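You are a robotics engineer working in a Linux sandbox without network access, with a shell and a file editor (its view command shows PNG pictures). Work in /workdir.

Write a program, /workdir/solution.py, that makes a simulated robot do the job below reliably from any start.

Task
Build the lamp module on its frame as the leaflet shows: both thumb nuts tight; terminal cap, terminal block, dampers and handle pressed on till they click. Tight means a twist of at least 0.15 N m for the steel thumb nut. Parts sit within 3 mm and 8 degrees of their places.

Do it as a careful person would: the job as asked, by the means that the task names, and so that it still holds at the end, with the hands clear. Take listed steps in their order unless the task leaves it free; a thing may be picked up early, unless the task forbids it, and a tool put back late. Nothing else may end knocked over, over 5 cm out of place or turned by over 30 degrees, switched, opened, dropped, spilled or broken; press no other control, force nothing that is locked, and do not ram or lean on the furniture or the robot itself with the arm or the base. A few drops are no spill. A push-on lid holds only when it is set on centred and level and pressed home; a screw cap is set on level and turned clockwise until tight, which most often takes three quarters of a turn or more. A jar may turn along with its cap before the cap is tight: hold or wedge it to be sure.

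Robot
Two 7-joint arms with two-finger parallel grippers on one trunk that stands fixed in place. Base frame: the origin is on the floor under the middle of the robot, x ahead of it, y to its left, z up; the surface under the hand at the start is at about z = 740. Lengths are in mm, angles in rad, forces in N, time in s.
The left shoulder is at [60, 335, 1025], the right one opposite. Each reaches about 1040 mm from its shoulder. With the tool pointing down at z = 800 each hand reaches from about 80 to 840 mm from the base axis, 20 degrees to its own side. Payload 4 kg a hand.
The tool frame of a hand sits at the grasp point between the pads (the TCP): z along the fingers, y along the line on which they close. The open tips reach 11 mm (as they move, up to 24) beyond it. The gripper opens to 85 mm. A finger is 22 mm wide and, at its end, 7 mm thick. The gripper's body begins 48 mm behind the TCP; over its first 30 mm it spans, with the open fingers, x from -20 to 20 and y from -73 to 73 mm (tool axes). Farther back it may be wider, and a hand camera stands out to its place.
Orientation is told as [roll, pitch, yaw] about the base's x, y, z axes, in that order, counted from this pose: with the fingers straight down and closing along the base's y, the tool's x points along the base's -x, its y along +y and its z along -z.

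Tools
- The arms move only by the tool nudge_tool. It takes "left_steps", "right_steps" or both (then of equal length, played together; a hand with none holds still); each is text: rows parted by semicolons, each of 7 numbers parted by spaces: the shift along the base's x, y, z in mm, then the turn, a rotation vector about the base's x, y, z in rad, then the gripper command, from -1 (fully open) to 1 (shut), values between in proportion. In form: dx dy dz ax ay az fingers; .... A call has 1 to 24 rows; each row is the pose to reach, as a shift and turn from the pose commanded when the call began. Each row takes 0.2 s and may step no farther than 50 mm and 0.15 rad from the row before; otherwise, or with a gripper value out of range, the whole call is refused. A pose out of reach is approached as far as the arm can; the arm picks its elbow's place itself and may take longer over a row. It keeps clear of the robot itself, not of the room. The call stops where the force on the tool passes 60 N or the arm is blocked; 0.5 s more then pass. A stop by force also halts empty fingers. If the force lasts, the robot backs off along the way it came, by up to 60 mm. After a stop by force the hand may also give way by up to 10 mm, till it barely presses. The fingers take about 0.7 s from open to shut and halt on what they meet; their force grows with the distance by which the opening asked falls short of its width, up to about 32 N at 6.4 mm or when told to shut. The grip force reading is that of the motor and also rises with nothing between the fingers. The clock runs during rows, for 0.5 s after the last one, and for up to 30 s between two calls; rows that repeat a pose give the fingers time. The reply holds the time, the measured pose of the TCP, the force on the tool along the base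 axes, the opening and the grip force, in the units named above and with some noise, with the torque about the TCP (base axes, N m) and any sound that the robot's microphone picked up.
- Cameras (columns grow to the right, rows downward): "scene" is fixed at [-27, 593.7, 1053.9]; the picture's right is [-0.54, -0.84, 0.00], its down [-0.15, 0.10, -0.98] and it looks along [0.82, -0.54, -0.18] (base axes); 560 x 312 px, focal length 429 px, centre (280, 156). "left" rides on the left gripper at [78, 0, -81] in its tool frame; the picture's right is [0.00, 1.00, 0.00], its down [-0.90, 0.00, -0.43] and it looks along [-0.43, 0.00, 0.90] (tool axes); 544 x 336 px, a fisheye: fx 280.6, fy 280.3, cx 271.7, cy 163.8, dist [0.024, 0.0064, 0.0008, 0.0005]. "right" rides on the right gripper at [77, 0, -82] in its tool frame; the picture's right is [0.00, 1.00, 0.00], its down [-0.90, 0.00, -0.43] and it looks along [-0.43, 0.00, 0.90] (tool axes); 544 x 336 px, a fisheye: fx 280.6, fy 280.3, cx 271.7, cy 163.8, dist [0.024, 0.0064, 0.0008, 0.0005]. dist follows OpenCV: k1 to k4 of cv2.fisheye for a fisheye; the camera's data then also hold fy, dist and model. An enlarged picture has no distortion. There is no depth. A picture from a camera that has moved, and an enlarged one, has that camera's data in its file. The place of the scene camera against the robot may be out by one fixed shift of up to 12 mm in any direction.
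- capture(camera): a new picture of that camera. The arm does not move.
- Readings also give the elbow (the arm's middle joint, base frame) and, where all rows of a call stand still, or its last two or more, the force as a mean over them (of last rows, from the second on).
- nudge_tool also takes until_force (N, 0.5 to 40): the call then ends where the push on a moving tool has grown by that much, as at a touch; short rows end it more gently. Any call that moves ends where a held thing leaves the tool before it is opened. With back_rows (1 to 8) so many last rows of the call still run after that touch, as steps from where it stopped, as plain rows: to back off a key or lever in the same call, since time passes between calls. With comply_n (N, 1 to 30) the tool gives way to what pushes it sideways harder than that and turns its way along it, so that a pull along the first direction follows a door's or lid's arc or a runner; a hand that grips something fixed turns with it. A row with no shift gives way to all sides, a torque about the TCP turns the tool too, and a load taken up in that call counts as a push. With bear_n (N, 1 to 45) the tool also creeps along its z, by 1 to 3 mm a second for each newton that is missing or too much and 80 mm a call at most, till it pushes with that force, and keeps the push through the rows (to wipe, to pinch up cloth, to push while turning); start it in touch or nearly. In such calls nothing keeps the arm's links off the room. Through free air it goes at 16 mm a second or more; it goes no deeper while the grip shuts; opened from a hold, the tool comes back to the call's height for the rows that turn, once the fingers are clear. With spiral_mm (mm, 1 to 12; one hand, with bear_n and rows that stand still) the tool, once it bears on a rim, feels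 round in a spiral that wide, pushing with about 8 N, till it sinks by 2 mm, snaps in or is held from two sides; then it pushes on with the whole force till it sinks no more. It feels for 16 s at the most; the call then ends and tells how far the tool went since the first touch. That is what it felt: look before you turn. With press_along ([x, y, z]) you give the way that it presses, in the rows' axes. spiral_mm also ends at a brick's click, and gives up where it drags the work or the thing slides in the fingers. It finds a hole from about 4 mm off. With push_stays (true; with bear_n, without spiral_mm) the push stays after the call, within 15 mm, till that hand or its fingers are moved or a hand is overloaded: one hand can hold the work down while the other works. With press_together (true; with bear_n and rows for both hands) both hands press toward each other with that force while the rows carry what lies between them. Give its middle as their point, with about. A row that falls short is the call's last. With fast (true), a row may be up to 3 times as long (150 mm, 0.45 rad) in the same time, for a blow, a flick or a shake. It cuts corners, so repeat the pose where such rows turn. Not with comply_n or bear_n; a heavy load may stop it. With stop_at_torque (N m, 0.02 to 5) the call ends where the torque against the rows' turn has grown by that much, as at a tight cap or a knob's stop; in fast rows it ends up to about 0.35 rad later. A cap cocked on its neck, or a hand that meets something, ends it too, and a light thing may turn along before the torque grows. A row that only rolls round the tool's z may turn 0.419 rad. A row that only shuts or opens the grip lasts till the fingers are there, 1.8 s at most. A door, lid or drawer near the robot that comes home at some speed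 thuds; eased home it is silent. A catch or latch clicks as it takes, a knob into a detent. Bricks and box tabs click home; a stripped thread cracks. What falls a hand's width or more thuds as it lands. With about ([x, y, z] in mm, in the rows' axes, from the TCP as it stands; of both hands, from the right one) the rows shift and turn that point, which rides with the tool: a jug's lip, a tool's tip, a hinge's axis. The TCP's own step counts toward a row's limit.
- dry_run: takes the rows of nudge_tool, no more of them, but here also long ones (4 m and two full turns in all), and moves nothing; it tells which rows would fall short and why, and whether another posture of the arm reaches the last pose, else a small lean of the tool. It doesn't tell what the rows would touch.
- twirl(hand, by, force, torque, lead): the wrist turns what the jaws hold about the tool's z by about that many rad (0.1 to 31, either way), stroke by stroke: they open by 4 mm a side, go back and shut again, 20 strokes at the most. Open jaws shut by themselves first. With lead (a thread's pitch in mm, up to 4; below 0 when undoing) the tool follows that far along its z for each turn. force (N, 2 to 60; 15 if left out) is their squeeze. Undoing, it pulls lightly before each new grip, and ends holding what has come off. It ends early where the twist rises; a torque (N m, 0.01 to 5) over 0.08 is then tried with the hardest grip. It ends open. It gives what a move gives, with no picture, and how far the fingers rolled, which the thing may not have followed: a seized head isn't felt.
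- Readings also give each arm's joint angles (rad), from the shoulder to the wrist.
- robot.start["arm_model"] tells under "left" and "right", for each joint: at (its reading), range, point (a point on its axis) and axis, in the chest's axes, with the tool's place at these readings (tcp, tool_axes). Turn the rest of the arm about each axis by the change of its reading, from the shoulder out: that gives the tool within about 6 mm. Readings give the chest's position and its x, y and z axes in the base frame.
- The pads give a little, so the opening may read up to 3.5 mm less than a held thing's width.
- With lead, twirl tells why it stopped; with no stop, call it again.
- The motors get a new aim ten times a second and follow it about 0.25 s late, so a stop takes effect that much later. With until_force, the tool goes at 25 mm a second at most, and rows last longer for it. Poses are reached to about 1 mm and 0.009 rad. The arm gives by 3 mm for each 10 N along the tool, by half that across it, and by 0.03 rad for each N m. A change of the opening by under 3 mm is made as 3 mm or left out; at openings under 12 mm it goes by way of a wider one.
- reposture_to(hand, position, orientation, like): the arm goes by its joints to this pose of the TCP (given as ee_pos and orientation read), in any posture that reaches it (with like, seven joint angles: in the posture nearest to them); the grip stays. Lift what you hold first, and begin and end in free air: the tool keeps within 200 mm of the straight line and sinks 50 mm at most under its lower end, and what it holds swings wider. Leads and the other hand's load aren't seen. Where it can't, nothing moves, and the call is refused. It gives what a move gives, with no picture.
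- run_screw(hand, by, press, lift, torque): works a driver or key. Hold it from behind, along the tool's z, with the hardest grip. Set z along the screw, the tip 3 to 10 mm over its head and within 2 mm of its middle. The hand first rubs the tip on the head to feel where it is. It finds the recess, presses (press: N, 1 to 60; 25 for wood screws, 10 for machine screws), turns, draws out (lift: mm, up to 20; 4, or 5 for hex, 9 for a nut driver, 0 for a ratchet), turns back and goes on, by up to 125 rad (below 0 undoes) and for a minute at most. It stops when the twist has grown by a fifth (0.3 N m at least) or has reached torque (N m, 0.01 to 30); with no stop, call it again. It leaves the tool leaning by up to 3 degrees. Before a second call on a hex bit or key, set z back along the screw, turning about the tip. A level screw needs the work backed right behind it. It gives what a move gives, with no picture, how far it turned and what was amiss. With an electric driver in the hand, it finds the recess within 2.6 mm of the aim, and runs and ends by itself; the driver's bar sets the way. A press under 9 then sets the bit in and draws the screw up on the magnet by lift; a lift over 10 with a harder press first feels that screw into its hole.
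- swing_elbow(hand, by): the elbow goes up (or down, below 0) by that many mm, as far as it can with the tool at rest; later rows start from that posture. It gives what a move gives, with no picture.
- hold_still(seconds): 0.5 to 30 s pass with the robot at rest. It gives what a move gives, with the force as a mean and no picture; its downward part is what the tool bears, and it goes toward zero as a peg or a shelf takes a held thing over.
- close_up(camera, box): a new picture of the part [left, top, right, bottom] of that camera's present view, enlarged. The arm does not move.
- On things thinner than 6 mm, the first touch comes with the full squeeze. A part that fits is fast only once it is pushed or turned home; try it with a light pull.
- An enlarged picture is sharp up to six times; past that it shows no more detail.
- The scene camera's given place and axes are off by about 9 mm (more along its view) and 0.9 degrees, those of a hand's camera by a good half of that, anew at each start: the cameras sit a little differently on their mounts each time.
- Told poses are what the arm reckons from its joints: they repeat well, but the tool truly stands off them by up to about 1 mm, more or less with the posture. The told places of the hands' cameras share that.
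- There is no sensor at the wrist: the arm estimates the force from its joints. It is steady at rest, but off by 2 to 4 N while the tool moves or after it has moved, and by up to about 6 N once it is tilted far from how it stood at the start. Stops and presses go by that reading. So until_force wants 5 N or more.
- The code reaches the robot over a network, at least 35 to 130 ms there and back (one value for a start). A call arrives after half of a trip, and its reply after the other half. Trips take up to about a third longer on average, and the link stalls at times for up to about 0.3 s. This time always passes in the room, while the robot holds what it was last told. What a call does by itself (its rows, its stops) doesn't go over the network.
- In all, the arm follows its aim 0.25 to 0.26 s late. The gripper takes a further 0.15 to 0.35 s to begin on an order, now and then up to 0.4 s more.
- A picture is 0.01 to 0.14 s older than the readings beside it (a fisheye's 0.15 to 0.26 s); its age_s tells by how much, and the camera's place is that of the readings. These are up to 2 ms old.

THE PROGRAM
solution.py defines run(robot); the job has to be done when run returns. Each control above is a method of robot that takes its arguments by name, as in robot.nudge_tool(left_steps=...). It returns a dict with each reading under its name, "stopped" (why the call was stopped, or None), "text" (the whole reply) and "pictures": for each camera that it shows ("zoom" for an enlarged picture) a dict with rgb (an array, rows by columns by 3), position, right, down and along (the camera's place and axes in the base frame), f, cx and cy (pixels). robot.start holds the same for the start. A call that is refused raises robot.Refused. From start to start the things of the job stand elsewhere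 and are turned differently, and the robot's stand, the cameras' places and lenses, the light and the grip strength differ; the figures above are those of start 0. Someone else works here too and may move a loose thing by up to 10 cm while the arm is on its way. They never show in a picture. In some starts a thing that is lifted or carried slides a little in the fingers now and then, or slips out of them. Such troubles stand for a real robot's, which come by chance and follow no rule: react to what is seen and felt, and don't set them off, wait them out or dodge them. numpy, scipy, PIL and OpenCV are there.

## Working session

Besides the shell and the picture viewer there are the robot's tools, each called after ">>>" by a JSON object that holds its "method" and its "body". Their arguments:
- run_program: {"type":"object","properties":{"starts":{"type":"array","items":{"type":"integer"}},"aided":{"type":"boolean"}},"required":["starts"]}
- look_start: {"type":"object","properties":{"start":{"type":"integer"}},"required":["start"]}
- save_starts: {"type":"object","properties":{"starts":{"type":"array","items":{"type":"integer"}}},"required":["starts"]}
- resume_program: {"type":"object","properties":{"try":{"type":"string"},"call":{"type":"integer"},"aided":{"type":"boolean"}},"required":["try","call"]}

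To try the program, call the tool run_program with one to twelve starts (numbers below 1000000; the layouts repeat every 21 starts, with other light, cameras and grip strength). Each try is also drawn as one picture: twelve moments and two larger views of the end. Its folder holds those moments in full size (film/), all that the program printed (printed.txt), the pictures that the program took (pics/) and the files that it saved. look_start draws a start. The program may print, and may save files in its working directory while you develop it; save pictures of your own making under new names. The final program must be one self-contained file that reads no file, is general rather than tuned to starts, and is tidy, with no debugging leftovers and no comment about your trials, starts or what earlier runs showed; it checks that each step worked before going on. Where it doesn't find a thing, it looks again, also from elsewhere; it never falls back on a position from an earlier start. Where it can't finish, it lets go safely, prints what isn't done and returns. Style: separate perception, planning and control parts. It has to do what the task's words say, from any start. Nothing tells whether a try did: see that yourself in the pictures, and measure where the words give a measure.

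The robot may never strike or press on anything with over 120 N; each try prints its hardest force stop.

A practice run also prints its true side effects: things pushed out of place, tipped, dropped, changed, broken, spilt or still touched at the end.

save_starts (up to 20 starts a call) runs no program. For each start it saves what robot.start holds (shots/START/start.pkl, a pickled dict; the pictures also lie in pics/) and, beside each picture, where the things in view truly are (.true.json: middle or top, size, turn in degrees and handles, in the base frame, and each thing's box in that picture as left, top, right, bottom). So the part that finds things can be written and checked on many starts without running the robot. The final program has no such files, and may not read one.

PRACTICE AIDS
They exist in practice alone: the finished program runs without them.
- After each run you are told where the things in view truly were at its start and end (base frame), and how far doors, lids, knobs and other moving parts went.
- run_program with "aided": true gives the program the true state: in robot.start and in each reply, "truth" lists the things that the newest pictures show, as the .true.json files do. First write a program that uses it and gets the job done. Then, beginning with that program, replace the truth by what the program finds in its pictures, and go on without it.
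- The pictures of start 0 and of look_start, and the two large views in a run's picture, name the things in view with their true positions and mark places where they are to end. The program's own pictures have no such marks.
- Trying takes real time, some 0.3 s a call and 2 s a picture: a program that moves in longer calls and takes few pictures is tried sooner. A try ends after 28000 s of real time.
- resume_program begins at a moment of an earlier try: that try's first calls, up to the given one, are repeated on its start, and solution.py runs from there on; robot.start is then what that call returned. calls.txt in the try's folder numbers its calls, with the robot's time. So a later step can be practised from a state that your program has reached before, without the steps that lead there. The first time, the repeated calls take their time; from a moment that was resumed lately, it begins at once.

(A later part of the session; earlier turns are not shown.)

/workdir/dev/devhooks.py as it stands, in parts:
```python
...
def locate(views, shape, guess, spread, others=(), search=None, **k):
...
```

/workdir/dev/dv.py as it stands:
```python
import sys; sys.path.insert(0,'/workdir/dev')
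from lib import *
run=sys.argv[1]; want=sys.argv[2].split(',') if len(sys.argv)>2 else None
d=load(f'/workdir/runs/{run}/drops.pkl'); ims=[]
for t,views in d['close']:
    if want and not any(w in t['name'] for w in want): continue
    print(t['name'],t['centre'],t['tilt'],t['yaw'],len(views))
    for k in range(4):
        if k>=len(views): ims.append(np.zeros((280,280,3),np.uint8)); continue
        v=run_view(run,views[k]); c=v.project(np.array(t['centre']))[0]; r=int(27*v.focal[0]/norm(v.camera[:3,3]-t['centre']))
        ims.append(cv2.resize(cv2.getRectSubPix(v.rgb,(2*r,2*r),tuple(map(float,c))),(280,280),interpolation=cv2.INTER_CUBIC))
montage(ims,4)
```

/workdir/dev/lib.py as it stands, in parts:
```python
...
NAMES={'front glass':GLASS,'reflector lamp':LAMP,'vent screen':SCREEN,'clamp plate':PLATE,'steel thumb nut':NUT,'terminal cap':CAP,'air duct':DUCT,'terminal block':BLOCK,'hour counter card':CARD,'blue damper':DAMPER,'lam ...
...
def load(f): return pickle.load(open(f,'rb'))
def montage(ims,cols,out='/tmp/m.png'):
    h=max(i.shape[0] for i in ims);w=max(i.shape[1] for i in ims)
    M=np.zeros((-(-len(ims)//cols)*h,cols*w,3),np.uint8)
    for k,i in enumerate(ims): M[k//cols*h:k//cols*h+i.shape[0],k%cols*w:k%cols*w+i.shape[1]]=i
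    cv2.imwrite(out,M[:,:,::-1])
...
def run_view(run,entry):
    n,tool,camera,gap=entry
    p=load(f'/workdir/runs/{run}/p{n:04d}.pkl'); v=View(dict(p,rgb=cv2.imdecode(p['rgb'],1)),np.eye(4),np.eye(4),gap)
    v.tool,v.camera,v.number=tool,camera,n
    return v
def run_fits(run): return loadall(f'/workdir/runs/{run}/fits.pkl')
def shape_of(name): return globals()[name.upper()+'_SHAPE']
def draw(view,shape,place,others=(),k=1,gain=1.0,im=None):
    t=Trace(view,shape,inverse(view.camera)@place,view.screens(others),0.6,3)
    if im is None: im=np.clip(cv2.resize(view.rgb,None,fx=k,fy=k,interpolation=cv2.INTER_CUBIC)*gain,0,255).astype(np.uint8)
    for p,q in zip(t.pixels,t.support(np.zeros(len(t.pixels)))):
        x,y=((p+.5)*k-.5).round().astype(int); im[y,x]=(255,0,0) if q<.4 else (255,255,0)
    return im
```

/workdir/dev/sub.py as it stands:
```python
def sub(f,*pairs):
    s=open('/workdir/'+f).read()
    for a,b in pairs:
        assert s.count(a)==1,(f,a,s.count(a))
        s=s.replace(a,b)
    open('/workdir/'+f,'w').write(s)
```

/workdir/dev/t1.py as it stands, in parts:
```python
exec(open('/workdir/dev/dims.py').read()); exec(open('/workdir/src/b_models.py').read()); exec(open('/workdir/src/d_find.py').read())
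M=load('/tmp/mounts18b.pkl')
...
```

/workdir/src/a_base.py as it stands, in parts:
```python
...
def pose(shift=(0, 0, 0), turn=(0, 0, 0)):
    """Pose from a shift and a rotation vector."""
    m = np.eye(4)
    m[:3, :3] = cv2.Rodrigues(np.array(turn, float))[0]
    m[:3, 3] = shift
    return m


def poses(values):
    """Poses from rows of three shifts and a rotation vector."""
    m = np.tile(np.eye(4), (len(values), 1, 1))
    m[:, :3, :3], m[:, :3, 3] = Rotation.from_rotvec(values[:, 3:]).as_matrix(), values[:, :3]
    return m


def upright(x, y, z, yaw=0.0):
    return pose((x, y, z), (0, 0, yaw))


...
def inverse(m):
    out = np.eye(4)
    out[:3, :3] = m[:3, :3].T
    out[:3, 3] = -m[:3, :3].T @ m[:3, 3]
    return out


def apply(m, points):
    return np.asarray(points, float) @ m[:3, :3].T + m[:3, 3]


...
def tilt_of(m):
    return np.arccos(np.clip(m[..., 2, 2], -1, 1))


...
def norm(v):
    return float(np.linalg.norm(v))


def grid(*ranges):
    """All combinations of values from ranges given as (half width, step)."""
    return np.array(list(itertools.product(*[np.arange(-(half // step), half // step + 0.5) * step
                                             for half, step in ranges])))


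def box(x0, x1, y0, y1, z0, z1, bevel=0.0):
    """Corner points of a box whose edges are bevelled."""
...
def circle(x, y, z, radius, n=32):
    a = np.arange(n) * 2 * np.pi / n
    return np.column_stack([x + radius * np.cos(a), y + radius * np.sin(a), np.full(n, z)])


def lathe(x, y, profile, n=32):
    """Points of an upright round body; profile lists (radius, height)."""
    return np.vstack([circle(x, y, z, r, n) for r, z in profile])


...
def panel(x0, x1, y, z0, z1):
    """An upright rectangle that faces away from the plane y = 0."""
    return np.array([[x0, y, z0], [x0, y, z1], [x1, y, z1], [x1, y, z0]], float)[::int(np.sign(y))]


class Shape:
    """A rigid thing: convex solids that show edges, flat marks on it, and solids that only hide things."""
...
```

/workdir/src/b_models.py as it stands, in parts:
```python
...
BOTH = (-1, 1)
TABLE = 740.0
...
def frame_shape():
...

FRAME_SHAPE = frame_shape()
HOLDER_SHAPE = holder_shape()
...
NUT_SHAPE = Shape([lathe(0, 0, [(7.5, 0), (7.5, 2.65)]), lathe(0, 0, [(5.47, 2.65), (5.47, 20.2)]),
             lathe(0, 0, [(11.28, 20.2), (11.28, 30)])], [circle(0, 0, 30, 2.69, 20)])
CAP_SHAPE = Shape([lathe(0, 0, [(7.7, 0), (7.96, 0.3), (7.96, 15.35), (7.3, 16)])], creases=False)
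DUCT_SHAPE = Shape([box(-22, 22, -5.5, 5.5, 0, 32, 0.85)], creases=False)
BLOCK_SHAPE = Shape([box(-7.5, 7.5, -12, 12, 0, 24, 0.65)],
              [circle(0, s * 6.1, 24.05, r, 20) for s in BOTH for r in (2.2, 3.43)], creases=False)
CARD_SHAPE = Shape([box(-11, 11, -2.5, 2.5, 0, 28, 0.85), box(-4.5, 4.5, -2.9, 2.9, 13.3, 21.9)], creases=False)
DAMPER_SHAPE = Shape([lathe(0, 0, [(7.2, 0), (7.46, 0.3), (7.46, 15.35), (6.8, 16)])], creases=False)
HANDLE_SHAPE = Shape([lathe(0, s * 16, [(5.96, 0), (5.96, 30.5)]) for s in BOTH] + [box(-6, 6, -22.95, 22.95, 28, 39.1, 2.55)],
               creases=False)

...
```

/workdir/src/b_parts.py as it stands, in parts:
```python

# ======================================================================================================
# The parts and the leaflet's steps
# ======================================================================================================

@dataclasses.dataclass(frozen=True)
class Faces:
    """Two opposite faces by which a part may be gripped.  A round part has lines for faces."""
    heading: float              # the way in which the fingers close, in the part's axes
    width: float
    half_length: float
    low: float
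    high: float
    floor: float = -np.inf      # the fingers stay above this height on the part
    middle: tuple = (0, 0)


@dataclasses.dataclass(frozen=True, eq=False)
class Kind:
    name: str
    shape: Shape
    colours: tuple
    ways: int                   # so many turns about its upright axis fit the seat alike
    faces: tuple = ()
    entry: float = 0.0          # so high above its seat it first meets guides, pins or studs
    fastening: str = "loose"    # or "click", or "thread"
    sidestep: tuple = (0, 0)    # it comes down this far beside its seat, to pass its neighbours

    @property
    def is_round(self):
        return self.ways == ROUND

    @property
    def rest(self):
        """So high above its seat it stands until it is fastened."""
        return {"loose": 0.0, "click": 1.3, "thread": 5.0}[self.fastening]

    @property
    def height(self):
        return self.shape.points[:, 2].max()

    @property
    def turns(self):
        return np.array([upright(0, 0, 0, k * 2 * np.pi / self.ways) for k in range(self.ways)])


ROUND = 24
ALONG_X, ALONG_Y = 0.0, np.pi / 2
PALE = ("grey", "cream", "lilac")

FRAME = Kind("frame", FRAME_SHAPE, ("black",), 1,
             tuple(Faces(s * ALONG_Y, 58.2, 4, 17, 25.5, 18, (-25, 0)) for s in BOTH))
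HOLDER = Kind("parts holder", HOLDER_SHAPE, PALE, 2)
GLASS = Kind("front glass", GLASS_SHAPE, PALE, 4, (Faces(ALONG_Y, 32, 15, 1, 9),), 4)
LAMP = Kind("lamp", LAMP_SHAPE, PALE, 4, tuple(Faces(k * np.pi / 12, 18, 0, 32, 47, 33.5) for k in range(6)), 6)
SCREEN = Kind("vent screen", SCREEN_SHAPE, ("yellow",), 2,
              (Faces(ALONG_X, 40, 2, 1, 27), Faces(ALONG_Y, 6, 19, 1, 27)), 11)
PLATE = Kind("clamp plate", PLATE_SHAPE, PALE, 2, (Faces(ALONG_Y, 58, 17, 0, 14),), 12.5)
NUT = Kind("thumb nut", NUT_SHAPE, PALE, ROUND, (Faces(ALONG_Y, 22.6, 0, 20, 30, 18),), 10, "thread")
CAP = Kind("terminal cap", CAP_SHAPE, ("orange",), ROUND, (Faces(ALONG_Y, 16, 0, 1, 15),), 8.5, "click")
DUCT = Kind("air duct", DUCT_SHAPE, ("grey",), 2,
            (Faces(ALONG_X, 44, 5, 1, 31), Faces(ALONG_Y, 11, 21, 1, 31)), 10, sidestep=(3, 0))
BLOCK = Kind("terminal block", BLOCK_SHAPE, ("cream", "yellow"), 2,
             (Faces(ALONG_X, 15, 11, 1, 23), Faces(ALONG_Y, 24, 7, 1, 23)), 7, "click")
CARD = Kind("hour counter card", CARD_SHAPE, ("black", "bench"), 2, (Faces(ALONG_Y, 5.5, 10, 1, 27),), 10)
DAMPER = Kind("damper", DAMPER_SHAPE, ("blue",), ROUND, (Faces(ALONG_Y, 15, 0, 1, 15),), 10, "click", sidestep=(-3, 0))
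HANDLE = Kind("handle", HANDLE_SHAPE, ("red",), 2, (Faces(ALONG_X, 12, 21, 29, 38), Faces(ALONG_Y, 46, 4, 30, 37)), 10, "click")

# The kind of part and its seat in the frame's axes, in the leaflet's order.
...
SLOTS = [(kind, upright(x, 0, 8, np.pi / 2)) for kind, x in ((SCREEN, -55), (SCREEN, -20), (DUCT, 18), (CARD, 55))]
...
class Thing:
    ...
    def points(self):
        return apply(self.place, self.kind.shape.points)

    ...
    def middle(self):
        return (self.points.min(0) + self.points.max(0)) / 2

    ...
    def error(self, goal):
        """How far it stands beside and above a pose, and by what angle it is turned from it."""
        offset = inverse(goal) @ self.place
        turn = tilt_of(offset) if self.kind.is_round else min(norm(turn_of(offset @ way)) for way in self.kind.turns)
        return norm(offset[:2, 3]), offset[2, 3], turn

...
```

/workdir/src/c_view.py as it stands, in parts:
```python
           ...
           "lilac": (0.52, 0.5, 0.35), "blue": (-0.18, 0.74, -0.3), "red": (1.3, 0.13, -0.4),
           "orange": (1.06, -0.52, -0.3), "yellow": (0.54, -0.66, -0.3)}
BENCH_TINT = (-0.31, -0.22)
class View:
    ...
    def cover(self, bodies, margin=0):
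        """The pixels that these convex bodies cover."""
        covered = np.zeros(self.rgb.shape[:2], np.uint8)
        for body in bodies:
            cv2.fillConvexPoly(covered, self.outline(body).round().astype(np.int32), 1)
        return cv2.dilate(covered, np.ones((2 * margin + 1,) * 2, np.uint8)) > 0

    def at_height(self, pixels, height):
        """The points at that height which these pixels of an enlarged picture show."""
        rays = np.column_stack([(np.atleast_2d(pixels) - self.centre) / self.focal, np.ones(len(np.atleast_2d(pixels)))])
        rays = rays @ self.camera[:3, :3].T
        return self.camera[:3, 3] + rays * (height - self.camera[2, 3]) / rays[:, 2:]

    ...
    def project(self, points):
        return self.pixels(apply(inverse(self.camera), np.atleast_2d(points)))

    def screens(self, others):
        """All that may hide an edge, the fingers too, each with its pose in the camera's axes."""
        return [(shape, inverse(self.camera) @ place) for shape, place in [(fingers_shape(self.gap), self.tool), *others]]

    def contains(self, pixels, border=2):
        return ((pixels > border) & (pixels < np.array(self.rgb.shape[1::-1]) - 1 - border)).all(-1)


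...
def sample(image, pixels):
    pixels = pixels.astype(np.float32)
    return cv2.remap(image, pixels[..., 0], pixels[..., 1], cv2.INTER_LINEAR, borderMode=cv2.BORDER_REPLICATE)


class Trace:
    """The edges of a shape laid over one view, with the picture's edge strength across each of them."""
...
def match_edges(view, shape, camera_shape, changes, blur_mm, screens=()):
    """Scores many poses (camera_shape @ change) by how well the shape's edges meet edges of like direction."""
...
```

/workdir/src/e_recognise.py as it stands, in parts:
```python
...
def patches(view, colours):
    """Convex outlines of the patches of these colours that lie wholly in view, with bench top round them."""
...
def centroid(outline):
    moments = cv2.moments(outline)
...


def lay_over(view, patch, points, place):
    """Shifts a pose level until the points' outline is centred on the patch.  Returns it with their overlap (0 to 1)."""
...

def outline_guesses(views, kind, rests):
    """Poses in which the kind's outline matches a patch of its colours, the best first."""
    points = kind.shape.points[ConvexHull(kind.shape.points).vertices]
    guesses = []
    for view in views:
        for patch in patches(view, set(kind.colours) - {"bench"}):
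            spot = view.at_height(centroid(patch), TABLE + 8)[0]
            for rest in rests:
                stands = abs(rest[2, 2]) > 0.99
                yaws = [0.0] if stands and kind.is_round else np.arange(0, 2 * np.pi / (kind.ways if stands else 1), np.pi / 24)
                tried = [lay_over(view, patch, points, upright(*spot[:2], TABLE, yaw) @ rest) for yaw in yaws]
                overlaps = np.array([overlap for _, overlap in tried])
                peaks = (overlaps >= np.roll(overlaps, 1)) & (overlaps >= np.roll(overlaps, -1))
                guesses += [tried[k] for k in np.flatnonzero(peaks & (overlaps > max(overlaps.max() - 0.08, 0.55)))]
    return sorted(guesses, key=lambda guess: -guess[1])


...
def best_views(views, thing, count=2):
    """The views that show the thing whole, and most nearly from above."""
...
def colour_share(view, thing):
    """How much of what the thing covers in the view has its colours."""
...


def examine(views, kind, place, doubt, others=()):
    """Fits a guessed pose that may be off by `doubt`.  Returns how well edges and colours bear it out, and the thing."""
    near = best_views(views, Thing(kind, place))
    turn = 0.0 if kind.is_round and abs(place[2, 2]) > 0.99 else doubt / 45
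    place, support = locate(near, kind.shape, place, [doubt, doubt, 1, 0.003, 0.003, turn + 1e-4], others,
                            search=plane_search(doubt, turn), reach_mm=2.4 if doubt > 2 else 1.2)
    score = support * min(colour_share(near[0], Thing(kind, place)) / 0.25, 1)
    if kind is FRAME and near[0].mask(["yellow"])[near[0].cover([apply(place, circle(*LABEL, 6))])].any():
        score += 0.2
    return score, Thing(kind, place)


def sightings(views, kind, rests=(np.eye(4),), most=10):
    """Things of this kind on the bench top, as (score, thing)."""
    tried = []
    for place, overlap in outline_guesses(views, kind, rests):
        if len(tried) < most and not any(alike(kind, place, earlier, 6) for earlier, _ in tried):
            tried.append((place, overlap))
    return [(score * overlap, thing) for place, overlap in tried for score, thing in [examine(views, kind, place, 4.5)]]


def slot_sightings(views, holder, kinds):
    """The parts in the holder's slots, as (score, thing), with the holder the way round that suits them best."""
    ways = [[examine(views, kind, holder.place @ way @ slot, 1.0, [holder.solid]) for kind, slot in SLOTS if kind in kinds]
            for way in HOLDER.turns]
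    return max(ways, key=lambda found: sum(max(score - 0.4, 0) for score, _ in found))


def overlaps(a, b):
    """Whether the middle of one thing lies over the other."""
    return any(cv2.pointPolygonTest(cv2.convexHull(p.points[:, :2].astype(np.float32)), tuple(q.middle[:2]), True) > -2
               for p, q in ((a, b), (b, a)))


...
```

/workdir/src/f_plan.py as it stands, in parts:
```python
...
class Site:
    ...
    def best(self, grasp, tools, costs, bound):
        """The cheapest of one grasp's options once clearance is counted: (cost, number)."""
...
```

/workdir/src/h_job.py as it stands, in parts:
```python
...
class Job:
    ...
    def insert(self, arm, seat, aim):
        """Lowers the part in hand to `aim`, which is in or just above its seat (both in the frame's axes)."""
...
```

View /tmp/m.png

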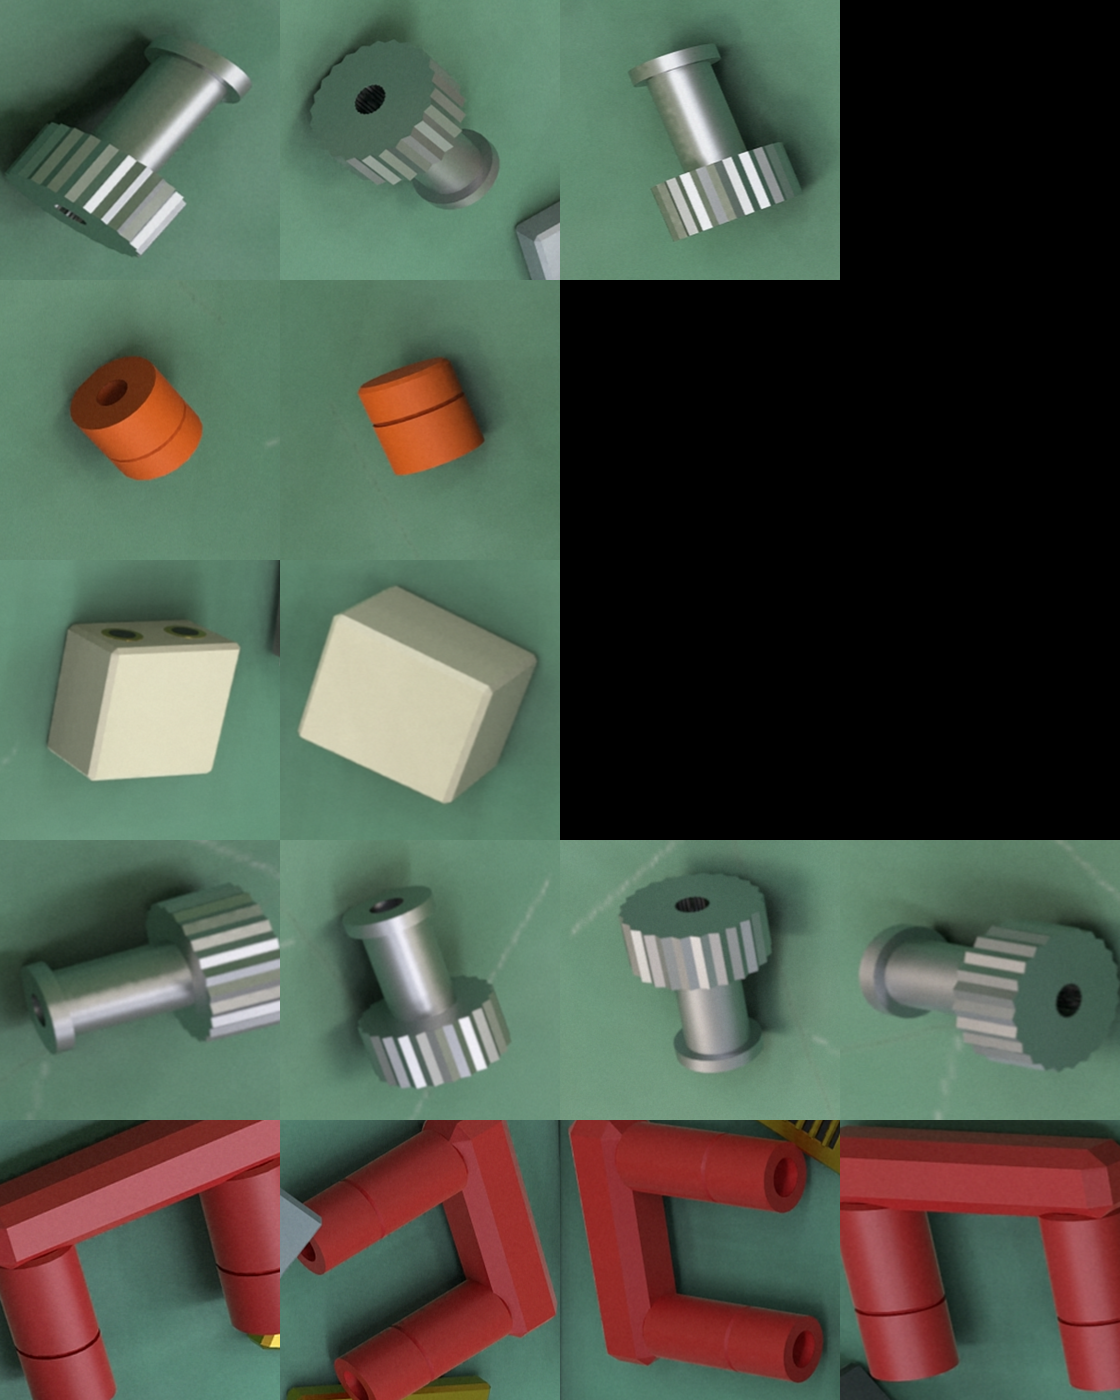

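```bash
cd /workdir && cat dev/dims.py; cat dev/g7.py | head -70; cat dev/r1.py
```

```text
"""offline: fit named dimensions of a shape + per-view camera corrections"""
import glob,pickle,sys
exec(open('/workdir/src/a_base.py').read()); exec(open('/workdir/src/c_view.py').read())
def load(f): return pickle.load(open(f,'rb'))
def draw(view,shape,cs,screens=(),k=1,crop=False):
    t=Trace(view,shape,cs,screens,0.6,3)
    im=cv2.resize(view.rgb,None,fx=k,fy=k,interpolation=cv2.INTER_CUBIC)
    s=t.support(np.zeros(len(t.pixels)))
    for p,q in zip(t.pixels,s):
        x,y=((p+.5)*k-.5).round().astype(int); im[y,x]=(255,0,0) if q<.4 else (255,255,0)
    if crop and len(s):
        a=np.maximum((t.pixels.min(0)*k-20).astype(int),0);b=(t.pixels.max(0)*k+20).astype(int); im=im[a[1]:b[1],a[0]:b[0]]
    return im
def montage(ims,cols,out='/tmp/m.png'):
    h=max(i.shape[0] for i in ims);w=max(i.shape[1] for i in ims)
    M=np.zeros((-(-len(ims)//cols)*h,cols*w,3),np.uint8)
    for k,i in enumerate(ims): M[k//cols*h:k//cols*h+i.shape[0],k%cols*w:k%cols*w+i.shape[1]]=i
    cv2.imwrite(out,M[:,:,::-1])
def fit_dims(make,dims,views,place,vsig=(.3,.3,.3,.001,.001,.001),psig=(2,2,.3,.03),reaches=(3,2,1.2,.8,.6,.6),mount=None,V0=None,screens=None):
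    """dims: name->(value,sigma). place: x,y,z,yaw. mount: optional sigma of a common mount error"""
    names=list(dims); d0=np.array([dims[n][0] for n in names],float)
    msig=np.full(6,1e-6) if mount is None else mount
    sig=np.r_[[dims[n][1] for n in names],psig,msig,np.tile(vsig,len(views))]; n=len(names)
    x=np.zeros(len(sig))
    if V0 is not None: x[n+10:]=V0.ravel()
    def cs(x,k):
        e=x[n+10+6*k:n+16+6*k]
        return inverse(views[k].camera@pose(x[n+4:n+7],x[n+7:n+10])@pose(e[:3],e[3:]))@upright(*(np.array(place)+x[n:n+4]))
    def pts(x):
        kw=make(**dict(zip(names,d0+x[:n]))); return np.vstack([*kw.get('solids',()),*kw.get('marks',()),*kw.get('hidden',())])
    for reach in reaches:
        sh=Shape(**make(**dict(zip(names,d0+x[:n]))))
        tr=[Trace(v,sh,cs(x,k),screens(k,cs(x,k)) if screens else (),reach,4) for k,v in enumerate(views)]
        J=[np.zeros((len(t.edges),len(x))) for t in tr]
        for i in range(len(x)):
            y=x.copy();y[i]+=1e-3*sig[i]
            P=pts(y) if i<n else sh.points
            for k,t in enumerate(tr):
                if i>=n+10 and (i-n-10)//6!=k: continue
                a,b=P[sh.start[t.edges]],P[sh.end[t.edges]]
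                J[k][:,i]=t.shift(cs(y,k),a+(b-a)*t.fractions[:,None])/1e-3
        c=np.zeros(len(x))
        for share in (.5,.5,.4,.4,.3,.3,.2,.2,.15,.15):
            N=np.eye(len(x));g=-x/sig
            for t,j in zip(tr,J):
                w=max(share*reach*t.scale,1.2); goal,f=t.pull(j@c,w); W=j.T*f/(w*w); N+=W@j; g+=W@goal
            c=np.linalg.solve(N,g)
        x+=c*sig
    sd=np.sqrt(np.diag(np.linalg.inv(N)))*sig
    print(' '.join('%s=%.2f(%.2f)'%(m,d0[i]+x[i],sd[i]) for i,m in enumerate(names)))
    print('place',(np.array(place)+x[n:n+4]).round(3),'mount',x[n+4:n+10].round(4),'support',[round(float(t.support(j@c).mean()),2) if len(j) else 0 for t,j in zip(tr,J)])
    return Shape(**make(**dict(zip(names,d0+x[:n])))),[cs(x,k) for k in range(len(views))],x[n+10:].reshape(-1,6),dict(zip(names,d0+x[:n]))
exec(open('/workdir/dev/lib.py').read())
src=open('/workdir/dev/dims.py').read(); exec(src[src.index('def fit_dims'):])
def panel(x0,x1,y,z0,z1):
    p=np.array([[x0,y,z0],[x0,y,z1],[x1,y,z1],[x1,y,z0]],float); return p if y>0 else p[::-1]
def make(bv,wx,w0,w1,sp,sw,st,s0,s1):
    return dict(solids=[box(-20,20,-2.5,2.5,0,28,bv)]+[box((k-5.5)*sp-sw,(k-5.5)*sp+sw,-st,st,s0,s1) for k in range(12)],marks=[panel(-wx,wx,s*2.52,w0,w1) for s in BOTH])
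dims=dict(bv=(.85,.1),wx=(16.4,.5),w0=(3.5,1),w1=(24.5,1),sp=(2.75,.1),sw=(.5,.1),st=(3.1,.3),s0=(4,1),s1=(24,1))
views=[];others=[]
for run in ('015_start0','015_start18','015_start3','015_start15'):
    seen=set()
    for f in run_fits(run):
        if f['shape']=='screen' and f['views'][0][0] not in seen and f['views'][0][0]<175:
            seen.add(f['views'][0][0])
            v=run_view(run,f['views'][0]); M=inverse(f['place']); v.camera=M@v.camera; v.tool=M@v.tool
            views.append(v); others.append([(shape_of(n),M@p) for n,p in f['others']])
sh,cs,V,dd=fit_dims(make,dims,views,[0,0,0,0],psig=[1e-4]*4,vsig=[.3,.3,.5,.002,.002,.002],reaches=(1.2,1.2,.8,.6,.6,.5,.5),screens=lambda k,c: views[k].screens(others[k]))
for v,c in zip(views,cs): v.camera=inverse(c)
montage([draw(views[k],sh,np.eye(4),others[k],1,1.3) for k in (0,1,2,3,4,9,10,11,12)],3)
exec(open('/workdir/dev/lib.py').read())
_choose=choose
def choose(found,kinds,taken=()):
    c=_choose(found,kinds,taken); LOG.extend((t.kind.name.split()[-1][:4],round(s,2)) for s,t in found if t in c and s<.7); return c
ims=[]
for n in map(int,sys.argv[1:]):
    views,things=survey_views(n); frame,holder,parts=layout(things); parts+=[(FRAME,frame),(HOLDER,holder)]
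    t0=time.time(); LOG=[]; b=Bench(); miss=b.recognise(views,[k for k,_ in STEPS])
    err=[(round(min([norm(th.place[:2,3]-p[:2,3]) for k,p in parts if k is th.kind and alike(k,p,th.place,40)]+[99]),1),th.kind.name) for th in b.things()]
    feet=np.array([w[0,:2] for w in b.backdrop.bodies]).round()
    print(n,'%.0fs'%(time.time()-t0),miss,max(err),LOG,feet[[0,feet[:,0].argmin(),-1]].tolist(),flush=True)
```

```bash
cd /workdir
cat > /tmp/v.py <<'E'
import sys; sys.path.insert(0,'/workdir/dev')
from lib import *
ims=[]
for name in ('duct','card'):
    fs=[f for f in run_fits('018_start22')+[] if f['shape']==name]
    for f in (fs[0],fs[2],fs[-1]):
        v=run_view('018_start22',f['views'][0]); ims.append(cv2.resize(draw(v,shape_of(name),f['place'],[(shape_of(n),p) for n,p in f['others']],gain=1.3),None,fx=.8,fy=.8,interpolation=cv2.INTER_AREA))
montage(ims,3)
d=load('/workdir/runs/019_start56/drops.pkl')
for t,views in d['close']:
    if 'card' in t['name'] or 'duct' in t['name']:
        v=run_view('019_start56',views[0]); l=np.log(cv2.GaussianBlur(v.rgb.astype(np.float32),(0,0),2)+4); T=np.dstack([l[...,0]-l[...,1],l[...,2]-l[...,1],l.mean(2)])
        b=np.median(T[v.colours==0],0); c=v.project(np.array(t['centre']))[0].astype(int)
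        print(t['name'],[(T[c[1]+dy,c[0]+dx]-b).round(2) for dx,dy in ((-40,0),(50,-10),(-60,0),(0,-40))])
E
python3 /tmp/v.py
```

```text
air duct [array([0.31, 0.2 , 0.23], dtype=float32), array([ 0.32,  0.2 , -0.73], dtype=float32), array([0.31, 0.2 , 0.24], dtype=float32), array([0.31, 0.2 , 0.22], dtype=float32)]
hour counter card [array([-0.62, -0.36, -0.44], dtype=float32), array([-0.63, -0.37, -0.47], dtype=float32), array([-0.58, -0.35, -0.46], dtype=float32), array([ 0.34, -0.72, -0.31], dtype=float32)]
```

View /tmp/m.png

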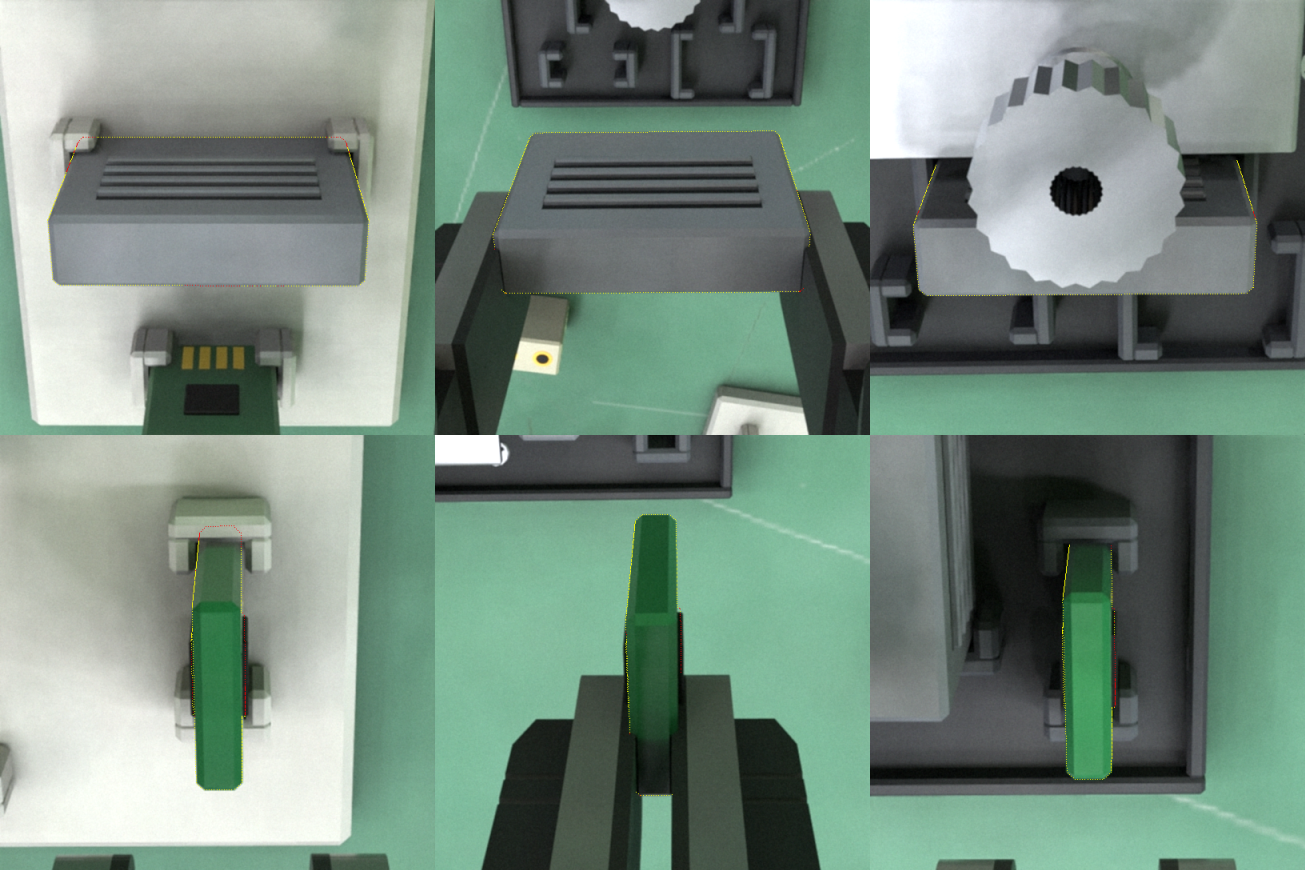

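```bash
cd /workdir && python3 - <<'E'
import sys; sys.path.insert(0,'dev')
from sub import sub
sub('src/b_models.py',
('''CAP_SHAPE = Shape([lathe(0, 0, [(7.7, 0), (7.96, 0.3), (7.96, 15.35), (7.3, 16)])], creases=False)
DUCT_SHAPE = Shape([box(-22, 22, -5.5, 5.5, 0, 32, 0.85)], creases=False)
''','''CAP_SHAPE = plug_shape(7.96, 10.3, 2.7)
DUCT_SHAPE = Shape([box(-22, 22, -5.5, 5.5, 0, 32, 0.85)], [panel(-15, 15, s * 5.52, 12, 26) for s in BOTH], creases=False)
'''),
('''CARD_SHAPE = Shape([box(-11, 11, -2.5, 2.5, 0, 28, 0.85), box(-4.5, 4.5, -2.9, 2.9, 13.3, 21.9)], creases=False)
DAMPER_SHAPE = Shape([lathe(0, 0, [(7.2, 0), (7.46, 0.3), (7.46, 15.35), (6.8, 16)])], creases=False)
''','''CARD_SHAPE = Shape([box(-11, 11, -2.5, 2.5, 0, 28, 0.85), box(-4.5, 4.5, -3.2, 3.2, 13.3, 21.9)],
                   [panel(x - 1, x + 1, s * 2.55, 1.5, 7.5) for x in (-4.8, -1.6, 1.6, 4.8) for s in BOTH], creases=False)
DAMPER_SHAPE = plug_shape(7.46, 11.6, 3.2)
'''),
('''FRAME_SHAPE = frame_shape()''','''def plug_shape(radius, groove, bore):
    """A round push-on part with a groove at that height and a hole in its underside."""
    return Shape([lathe(0, 0, [(radius, 0), (radius, groove)]), lathe(0, 0, [(radius, groove + 0.3), (radius, 15.2), (radius - 0.8, 16)])],
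                 [circle(0, 0, 0, bore, 20)[::-1]], creases=False)


FRAME_SHAPE = frame_shape()'''),
('''[circle(0, 0, 30, 2.69, 20)])''','''[circle(0, 0, 30, 2.69, 20), circle(0, 0, 0, 2.69, 20)[::-1]])'''),
('''box(-6, 6, -22.95, 22.95, 28, 39.1, 2.55)],
               creases=False)''','''box(-6, 6, -22.95, 22.95, 28, 39.1, 2.55)],
                     [circle(0, s * 16, 0, 3.2, 20)[::-1] for s in BOTH], creases=False)'''))
sub('src/c_view.py',('''"yellow": (0.54, -0.66, -0.3)}''','''"yellow": (0.54, -0.66, -0.3), "green": (-0.6, -0.36, -0.4)}'''))
sub('src/b_parts.py',
('''    sidestep: tuple = (0, 0)    # it comes down this far beside its seat, to pass its neighbours
''','''    sidestep: tuple = (0, 0)    # it comes down this far beside its seat, to pass its neighbours
    tips: tuple = ()            # the turns by which it may have tipped over
'''),
('''        return np.array([upright(0, 0, 0, k * 2 * np.pi / self.ways) for k in range(self.ways)])
''','''        return np.array([upright(0, 0, 0, k * 2 * np.pi / self.ways) for k in range(self.ways)])

    @property
    def centre(self):
        return np.array([0, 0, self.height / 2])

    def lying(self, tip):
        """Its pose when it is tipped so and lies on the plane z = 0, with its centre over the origin."""
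        turned = pose(turn=tip)
        return pose(-np.append(apply(turned, self.centre)[:2], apply(turned, self.shape.points)[:, 2].min())) @ turned
'''),
('''PALE = ("grey", "cream", "lilac")
''','''PALE = ("grey", "cream", "lilac")
STANDING, ABOUT_X, ABOUT_Y, OVER = (0, 0, 0), (np.pi / 2, 0, 0), (0, np.pi / 2, 0), (0, np.pi, 0)
'''),
('''(Faces(ALONG_Y, 32, 15, 1, 9),), 4)''','''(Faces(ALONG_Y, 32, 15, 1, 9),), 4, tips=(ABOUT_Y, OVER))'''),
('''Faces(ALONG_Y, 6, 19, 1, 27)), 11)''','''Faces(ALONG_Y, 6, 19, 1, 27)), 11, tips=(ABOUT_X, ABOUT_Y))'''),
('''(Faces(ALONG_Y, 22.6, 0, 20, 30, 18),), 10, "thread")''','''(Faces(ALONG_Y, 22.6, 0, 20, 30, 18),), 10, "thread",
           tips=((0, 1.39, 0), OVER))'''),
('''1, 15),), 8.5, "click")''','''1, 15),), 8.5, "click", tips=(ABOUT_Y, OVER))'''),
('''10, sidestep=(3, 0))''','''10, sidestep=(3, 0), tips=(ABOUT_X, ABOUT_Y, OVER))'''),
('''Faces(ALONG_Y, 24, 7, 1, 23)), 7, "click")''','''Faces(ALONG_Y, 24, 7, 1, 23)), 7, "click", tips=(ABOUT_X, ABOUT_Y, OVER))'''),
('''CARD_SHAPE, ("black", "bench"), 2, (Faces(ALONG_Y, 5.5, 10, 1, 27),), 10)''','''CARD_SHAPE, ("green",), 2,
            (Faces(ALONG_X, 22, 2, 1, 27), Faces(ALONG_Y, 5.5, 10, 1, 27)), 10, tips=(ABOUT_X, ABOUT_Y, OVER))'''),
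('''10, "click", sidestep=(-3, 0))''','''10, "click",
              sidestep=(-3, 0), tips=(ABOUT_Y, OVER))'''),
('''HANDLE_SHAPE, ("red",), 2, (Faces(ALONG_X, 12, 21, 29, 38), Faces(ALONG_Y, 46, 4, 30, 37)), 10, "click")''',
'''HANDLE_SHAPE, ("red",), 2,
              (Faces(ALONG_X, 12, 21, 29, 38), Faces(ALONG_Y, 46, 4, 30, 37)), 10, "click", tips=(ABOUT_X, ABOUT_Y, OVER))'''))
sub('src/e_recognise.py',
('''def outline_guesses(views, kind, rests):
    """Poses in which the kind's outline matches a patch of its colours, the best first."""''','''def outline_guesses(views, kind):
    """Upright poses in which the kind's outline matches a patch of its colours, the best first."""'''),
('''        for patch in patches(view, set(kind.colours) - {"bench"}):
            spot = view.at_height(centroid(patch), TABLE + 8)[0]
            for rest in rests:
                stands = abs(rest[2, 2]) > 0.99
                yaws = [0.0] if stands and kind.is_round else np.arange(0, 2 * np.pi / (kind.ways if stands else 1), np.pi / 24)
                tried = [lay_over(view, patch, points, upright(*spot[:2], TABLE, yaw) @ rest) for yaw in yaws]
                overlaps = np.array([overlap for _, overlap in tried])
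                peaks = (overlaps >= np.roll(overlaps, 1)) & (overlaps >= np.roll(overlaps, -1))
                guesses += [tried[k] for k in np.flatnonzero(peaks & (overlaps > max(overlaps.max() - 0.08, 0.55)))]
''','''        for patch in patches(view, kind.colours):
            spot = view.at_height(centroid(patch), TABLE + 8)[0]
            tried = [lay_over(view, patch, points, upright(*spot[:2], TABLE, yaw)) for yaw in headings(kind, STANDING)]
            shares = np.array([share for _, share in tried])
            guesses += [tried[k] for k in peaks(shares) if shares[k] > max(shares.max() - 0.08, 0.55)]
'''),
('''def outline_guesses(''','''def headings(kind, tip):
    """The yaws that are tried for a part which is tipped so."""
    ways = kind.ways if tip in (STANDING, OVER) else 1
    return [0.0] if ways == ROUND else np.arange(0, 2 * np.pi / ways - 0.01, np.pi / 24)


def peaks(scores):
    """The places of the local maxima in a ring of scores, the highest first."""
    return [k for k in np.argsort(-scores) if scores[k] >= max(scores[k - 1], scores[(k + 1) % len(scores)])]


def outline_guesses('''),
('''def sightings(views, kind, rests=(np.eye(4),), most=10):
    """Things of this kind on the bench top, as (score, thing)."""''','''def sightings(views, kind, most=10):
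    """Things of this kind that stand on the bench top, as (score, thing)."""'''),
('outline_guesses(views, kind, rests):\n        if','outline_guesses(views, kind):\n        if'),
('''kind.is_round and abs(place[2, 2]) > 0.99 else''','''kind.is_round else'''),
('''    """The parts in the holder's slots, as (score, thing), with the holder the way round that suits them best."""
    ways = [[examine(views, kind, holder.place @ way @ slot, 1.0, [holder.solid]) for kind, slot in SLOTS if kind in kinds]
            for way in HOLDER.turns]
    return max(ways, key=lambda found: sum(max(score - 0.4, 0) for score, _ in found))
''','''    """The parts in the holder's slots, as (score, thing).  Turns the holder's record the way round that suits them best."""
    ways = [(place, [examine(views, kind, place @ slot, 1.0, [(HOLDER_SHAPE, place)]) for kind, slot in SLOTS if kind in kinds])
            for place in holder.place @ HOLDER.turns]
    holder.place, found = max(ways, key=lambda way: sum(max(score - 0.4, 0) for score, _ in way[1]))
    return found
'''))
open('src/e_stray.py','w').write('''

# ======================================================================================================
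# Perception: a part that has been pushed or has fallen, and may lie anyhow
# ======================================================================================================

STRAY_REACH = 24        # so far from the spot that is looked at it may lie


def stray_spots(views, kind, things):
    """Where the kind's colours show apart from all these things, the largest patches first."""
    found = []
    for view in views:
        alike_in_colour = [thing.points for thing in things if {*thing.kind.colours} & {*kind.colours}]
        mask = (view.mask(kind.colours) & ~view.cover(alike_in_colour, 4)).astype(np.uint8)
        mask = cv2.morphologyEx(cv2.morphologyEx(mask, cv2.MORPH_OPEN, np.ones((3, 3))), cv2.MORPH_CLOSE, np.ones((7, 7)))
        for contour in cv2.findContours(mask, cv2.RETR_EXTERNAL, cv2.CHAIN_APPROX_NONE)[0]:
            rim = view.at_height(contour[:, 0], TABLE + 8)
            area = cv2.contourArea(rim[:, :2].astype(np.float32))
            if area > 35 and np.ptp(rim, axis=0).max() < 2 * np.ptp(kind.shape.points, axis=0).max() + 25:
                found.append((area * (1 if view.contains(contour[:, 0]).all() else 0.2), rim.mean(0)))
    return [spot for _, spot in sorted(found, key=lambda patch: -patch[0])]


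def shifts_of(place, shifts):
    """Shifts along the base's axes, as changes of a pose."""
    changes = np.tile(np.eye(4), (len(shifts), 1, 1))
    changes[:, :3, 3] = shifts @ place[:3, :3]
    return changes


def lying_guesses(view, kind, spot, tip, floor):
    """The poses round a spot that a view from above suggests for a part which is tipped so."""
    shifts = grid((STRAY_REACH, 1.5), (STRAY_REACH, 1.5), (0, 1))
    tint = cv2.blur(view.mask(kind.colours).astype(np.float32), (15, 15))
    tried = []
    for yaw in headings(kind, tip):
        place = upright(*spot[:2], floor, yaw) @ kind.lying(tip)
        scores = match_edges(view, kind.shape, inverse(view.camera) @ place, shifts_of(place, shifts), 1.0)
        inside = np.vstack([(body.mean(0) + body[::len(body) // 6]) / 2 for body in kind.shape.bodies[:3]])
        pixels = view.project((apply(place, inside) + shifts[:, None]).reshape(-1, 3)).reshape(len(shifts), -1, 2)
        scores *= np.minimum(0.2 + 2 * sample(tint, pixels).mean(1), 1)
        tried.append((scores.max(), pose(shifts[scores.argmax()]) @ place))
    return [tried[k] for k in peaks(np.array([score for score, _ in tried]))[:4]]


def settle(views, kind, place, others):
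    """Lets a rough pose shift, rise and tilt, less from round to round, to where its edges suit the views best."""
    scatter = np.random.default_rng(0).normal(size=(1500, 6)) * [2.5, 2.5, 7, 0.2, 0.2, 0.08]
    scatter *= np.linspace(0, 1.3, len(scatter))[:, None]
    for share in (1, 0.7, 0.45, 0.25):
        about = pose(apply(place, kind.centre))
        changes = inverse(place) @ about @ poses(share * scatter) @ inverse(about) @ place
        scores = sum(match_edges(view, kind.shape, inverse(view.camera) @ place, changes, 0.5 + share, view.screens(others))
                     for view in views)
        place = place @ changes[scores.argmax()]
    return locate(views, kind.shape, place, [2, 2, 2, 0.1, 0.1, 0.1], others, about=pose(apply(place, kind.centre)))[0]


def evidence(views, thing, others):
    """How much more of the thing's edges the views show than chance would, in mm, and the share of them that they show."""
    traces = [Trace(view, thing.kind.shape, inverse(view.camera) @ thing.place, view.screens(others), 0.6) for view in views]
    supports = [trace.support(np.zeros(len(trace.edges))) for trace in traces]
    surplus = sum((support - 0.5).sum() * 6 / trace.scale for support, trace in zip(supports, traces))
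    return surplus, np.hstack([0, *supports]).mean()


def squared_up(thing):
    """The pose without the roll about its own axis that a round part doesn't show."""
    if not thing.kind.is_round:
        return thing.place
    axis = thing.place[:3, 2]
    return upright(*thing.place[:3, 3], np.arctan2(axis[1], axis[0])) @ pose(turn=(0, tilt_of(thing.place), 0))


def find_stray(views, kind, spot, things):
    """The part of this kind that lies near the spot, or None.  The first view is from above, the others from the sides."""
    others = [thing.solid for thing in things if norm(thing.middle[:2] - spot[:2]) < 130]
    raised_floor = any(overlaps(thing, Thing(kind, pose(spot)), 20) for thing in things if thing.kind in (FRAME, HOLDER))
    tips = [STANDING, *kind.tips]
    if raised_floor:
        tips += [tuple(share * np.array(tip)) for tip in kind.tips if tip != OVER for share in (0.5, 1.5)]
    guesses = [guess for tip in tips for floor in ((0, 14) if raised_floor else (0,))
               for guess in lying_guesses(views[0], kind, spot, tip, TABLE + floor)]
    found = []
    for _, place in sorted(guesses, key=lambda guess: -guess[0])[:20]:
        thing = Thing(kind, settle(views, kind, place, others))
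        surplus, support = evidence(views, thing, others)
        is_new = all(norm(thing.middle - other.middle) > 8 for other in things if other.kind is kind)
        if support > 0.5 and is_new and thing.points[:, 2].min() > TABLE - 3 and colour_share(views[0], thing) > 0.25:
            found.append((surplus, Thing(kind, squared_up(thing))))
    return max(found, key=lambda sighting: sighting[0])[1] if found else None
''')
sub('src/e_recognise.py',
('''def overlaps(a, b):
    """Whether the middle of one thing lies over the other."""''','''def overlaps(a, b, margin=2):
    """Whether the middle of one thing lies over the other."""'''),('True) > -2','True) > -margin'))
E
cat > dev/s1.py <<'E'
"""find_stray on the side views of a drop run"""
import sys; sys.path.insert(0,'/workdir/dev')
from lib import *
import lib
run=sys.argv[1]; want=sys.argv[2].split(',') if len(sys.argv)>2 else None
d=load(f'/workdir/runs/{run}/drops.pkl'); ims=[]; out={}
tiles=[run_view(run,e) for s in d['surveys'] for e in s]
stands=[]
for t in d['truth']:
    p=upright(*t['centre'][:2],TABLE,np.radians(t['yaw']))
    if t['name']=='lamp frame': stands.append(Thing(FRAME,p@pose((-3.5,0,0))))
    if 'holder' in t['name']: stands.append(Thing(HOLDER,p))
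for t,views in d['close']:
    if want and not any(w in t['name'] for w in want): continue
    kind=NAMES[t['name']]; views=[run_view(run,e) for e in views]; spot=np.array(t['centre'])+[5,-4,0]
    if 'top' not in d: views=best_views(tiles,Thing(kind,pose(spot)),1)+views
    t0=time.time(); th=find_stray(views,kind,spot,stands)
    if th is None: print(t['name'],t['centre'],t['tilt'],'NOT FOUND'); continue
    print(t['name'],t['centre'],t['tilt'],'->',apply(th.place,kind.centre).round(1),np.degrees(tilt_of(th.place)).round(),np.round(evidence(views,th,[s.solid for s in stands]),2),'%.0fs'%(time.time()-t0),flush=True)
    out[t['name'],tuple(t['centre'])]=th.place
    for k in range(3):
        v=views[min(k,len(views)-1)]; c=v.project(np.array(t['centre']))[0]; r=int(30*v.focal[0]/norm(v.camera[:3,3]-t['centre'])); z=max(1,round(110/r))
        im=draw(v,kind.shape,th.place,[s.solid for s in stands],k=z)
        ims.append(cv2.resize(cv2.getRectSubPix(im,(2*r*z,2*r*z),tuple(map(float,c*z))),(230,230),interpolation=cv2.INTER_AREA))
pickle.dump(out,open(f'/tmp/poses_{run}.pkl','wb'))
montage(ims,6,f'/tmp/s_{run}.png')
E
export OMP_NUM_THREADS=1; (python3 dev/s1.py 019_start50 > /tmp/o50 2>&1 & python3 dev/s1.py 019_start56 > /tmp/o56 2>&1; wait); cat /tmp/o50 /tmp/o56
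```

```text
vent screen [668.0, -301.0, 742.0] 90 -> [ 668.3 -301.9  741.8] 90.0 [1.09485e+03 7.40000e-01] 10s
hour counter card [560.0, -238.0, 742.0] 90 NOT FOUND
steel thumb nut [635.0, 450.0, 750.0] 80 -> [634.1 449.7 749.5] 80.0 [93.67  0.59] 3s
terminal cap [782.0, 249.0, 748.0] 90 -> [780.9 248.7 747.6] 90.0 [89.41  0.73] 1s
lamp handle [677.0, -261.0, 747.0] 94 -> [ 677.8 -262.2  746.5] 93.0 [250.83   0.64] 8s
vent screen [741.0, -180.0, 766.0] 16 NOT FOUND
vent screen [699.0, -244.0, 742.0] 90 -> [ 699.  -243.9  740.8] 90.0 [7.9199e+02 7.2000e-01] 8s
air duct [732.0, -309.0, 751.0] 86 -> [ 732.8 -309.2  749.4] 85.0 [127.76   0.66] 9s
hour counter card [830.0, -249.0, 742.0] 90 -> [ 830.7 -249.2  741. ] 90.0 [144.98   0.78] 4s
blue damper [695.0, -122.0, 747.0] 90 -> [ 695.2 -121.4  746.2] 89.0 [76.04  0.66] 2s
steel thumb nut [712.0, 242.0, 750.0] 80 -> [711.8 242.1 748.9] 79.0 [117.87   0.62] 2s
blue damper [515.0, -1.0, 747.0] 90 -> [ 5.147e+02 -7.000e-01  7.467e+02] 90.0 [122.97   0.7 ] 2s
terminal cap [850.0, 215.0, 748.0] 90 -> [850.1 214.6 747. ] 86.0 [87.73  0.72] 1s
terminal block [828.0, -72.0, 747.0] 90 -> [828.6 -72.3 746.1] 90.0 [157.74   0.85] 3s
```

```bash
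cd /workdir && python3 - <<'E'
import cv2,numpy as np
cv2.imwrite('/tmp/m.png',np.vstack([cv2.imread('/tmp/s_019_start56.png'),cv2.imread('/tmp/s_019_start50.png')]))
E
```

```text
(no output)
```

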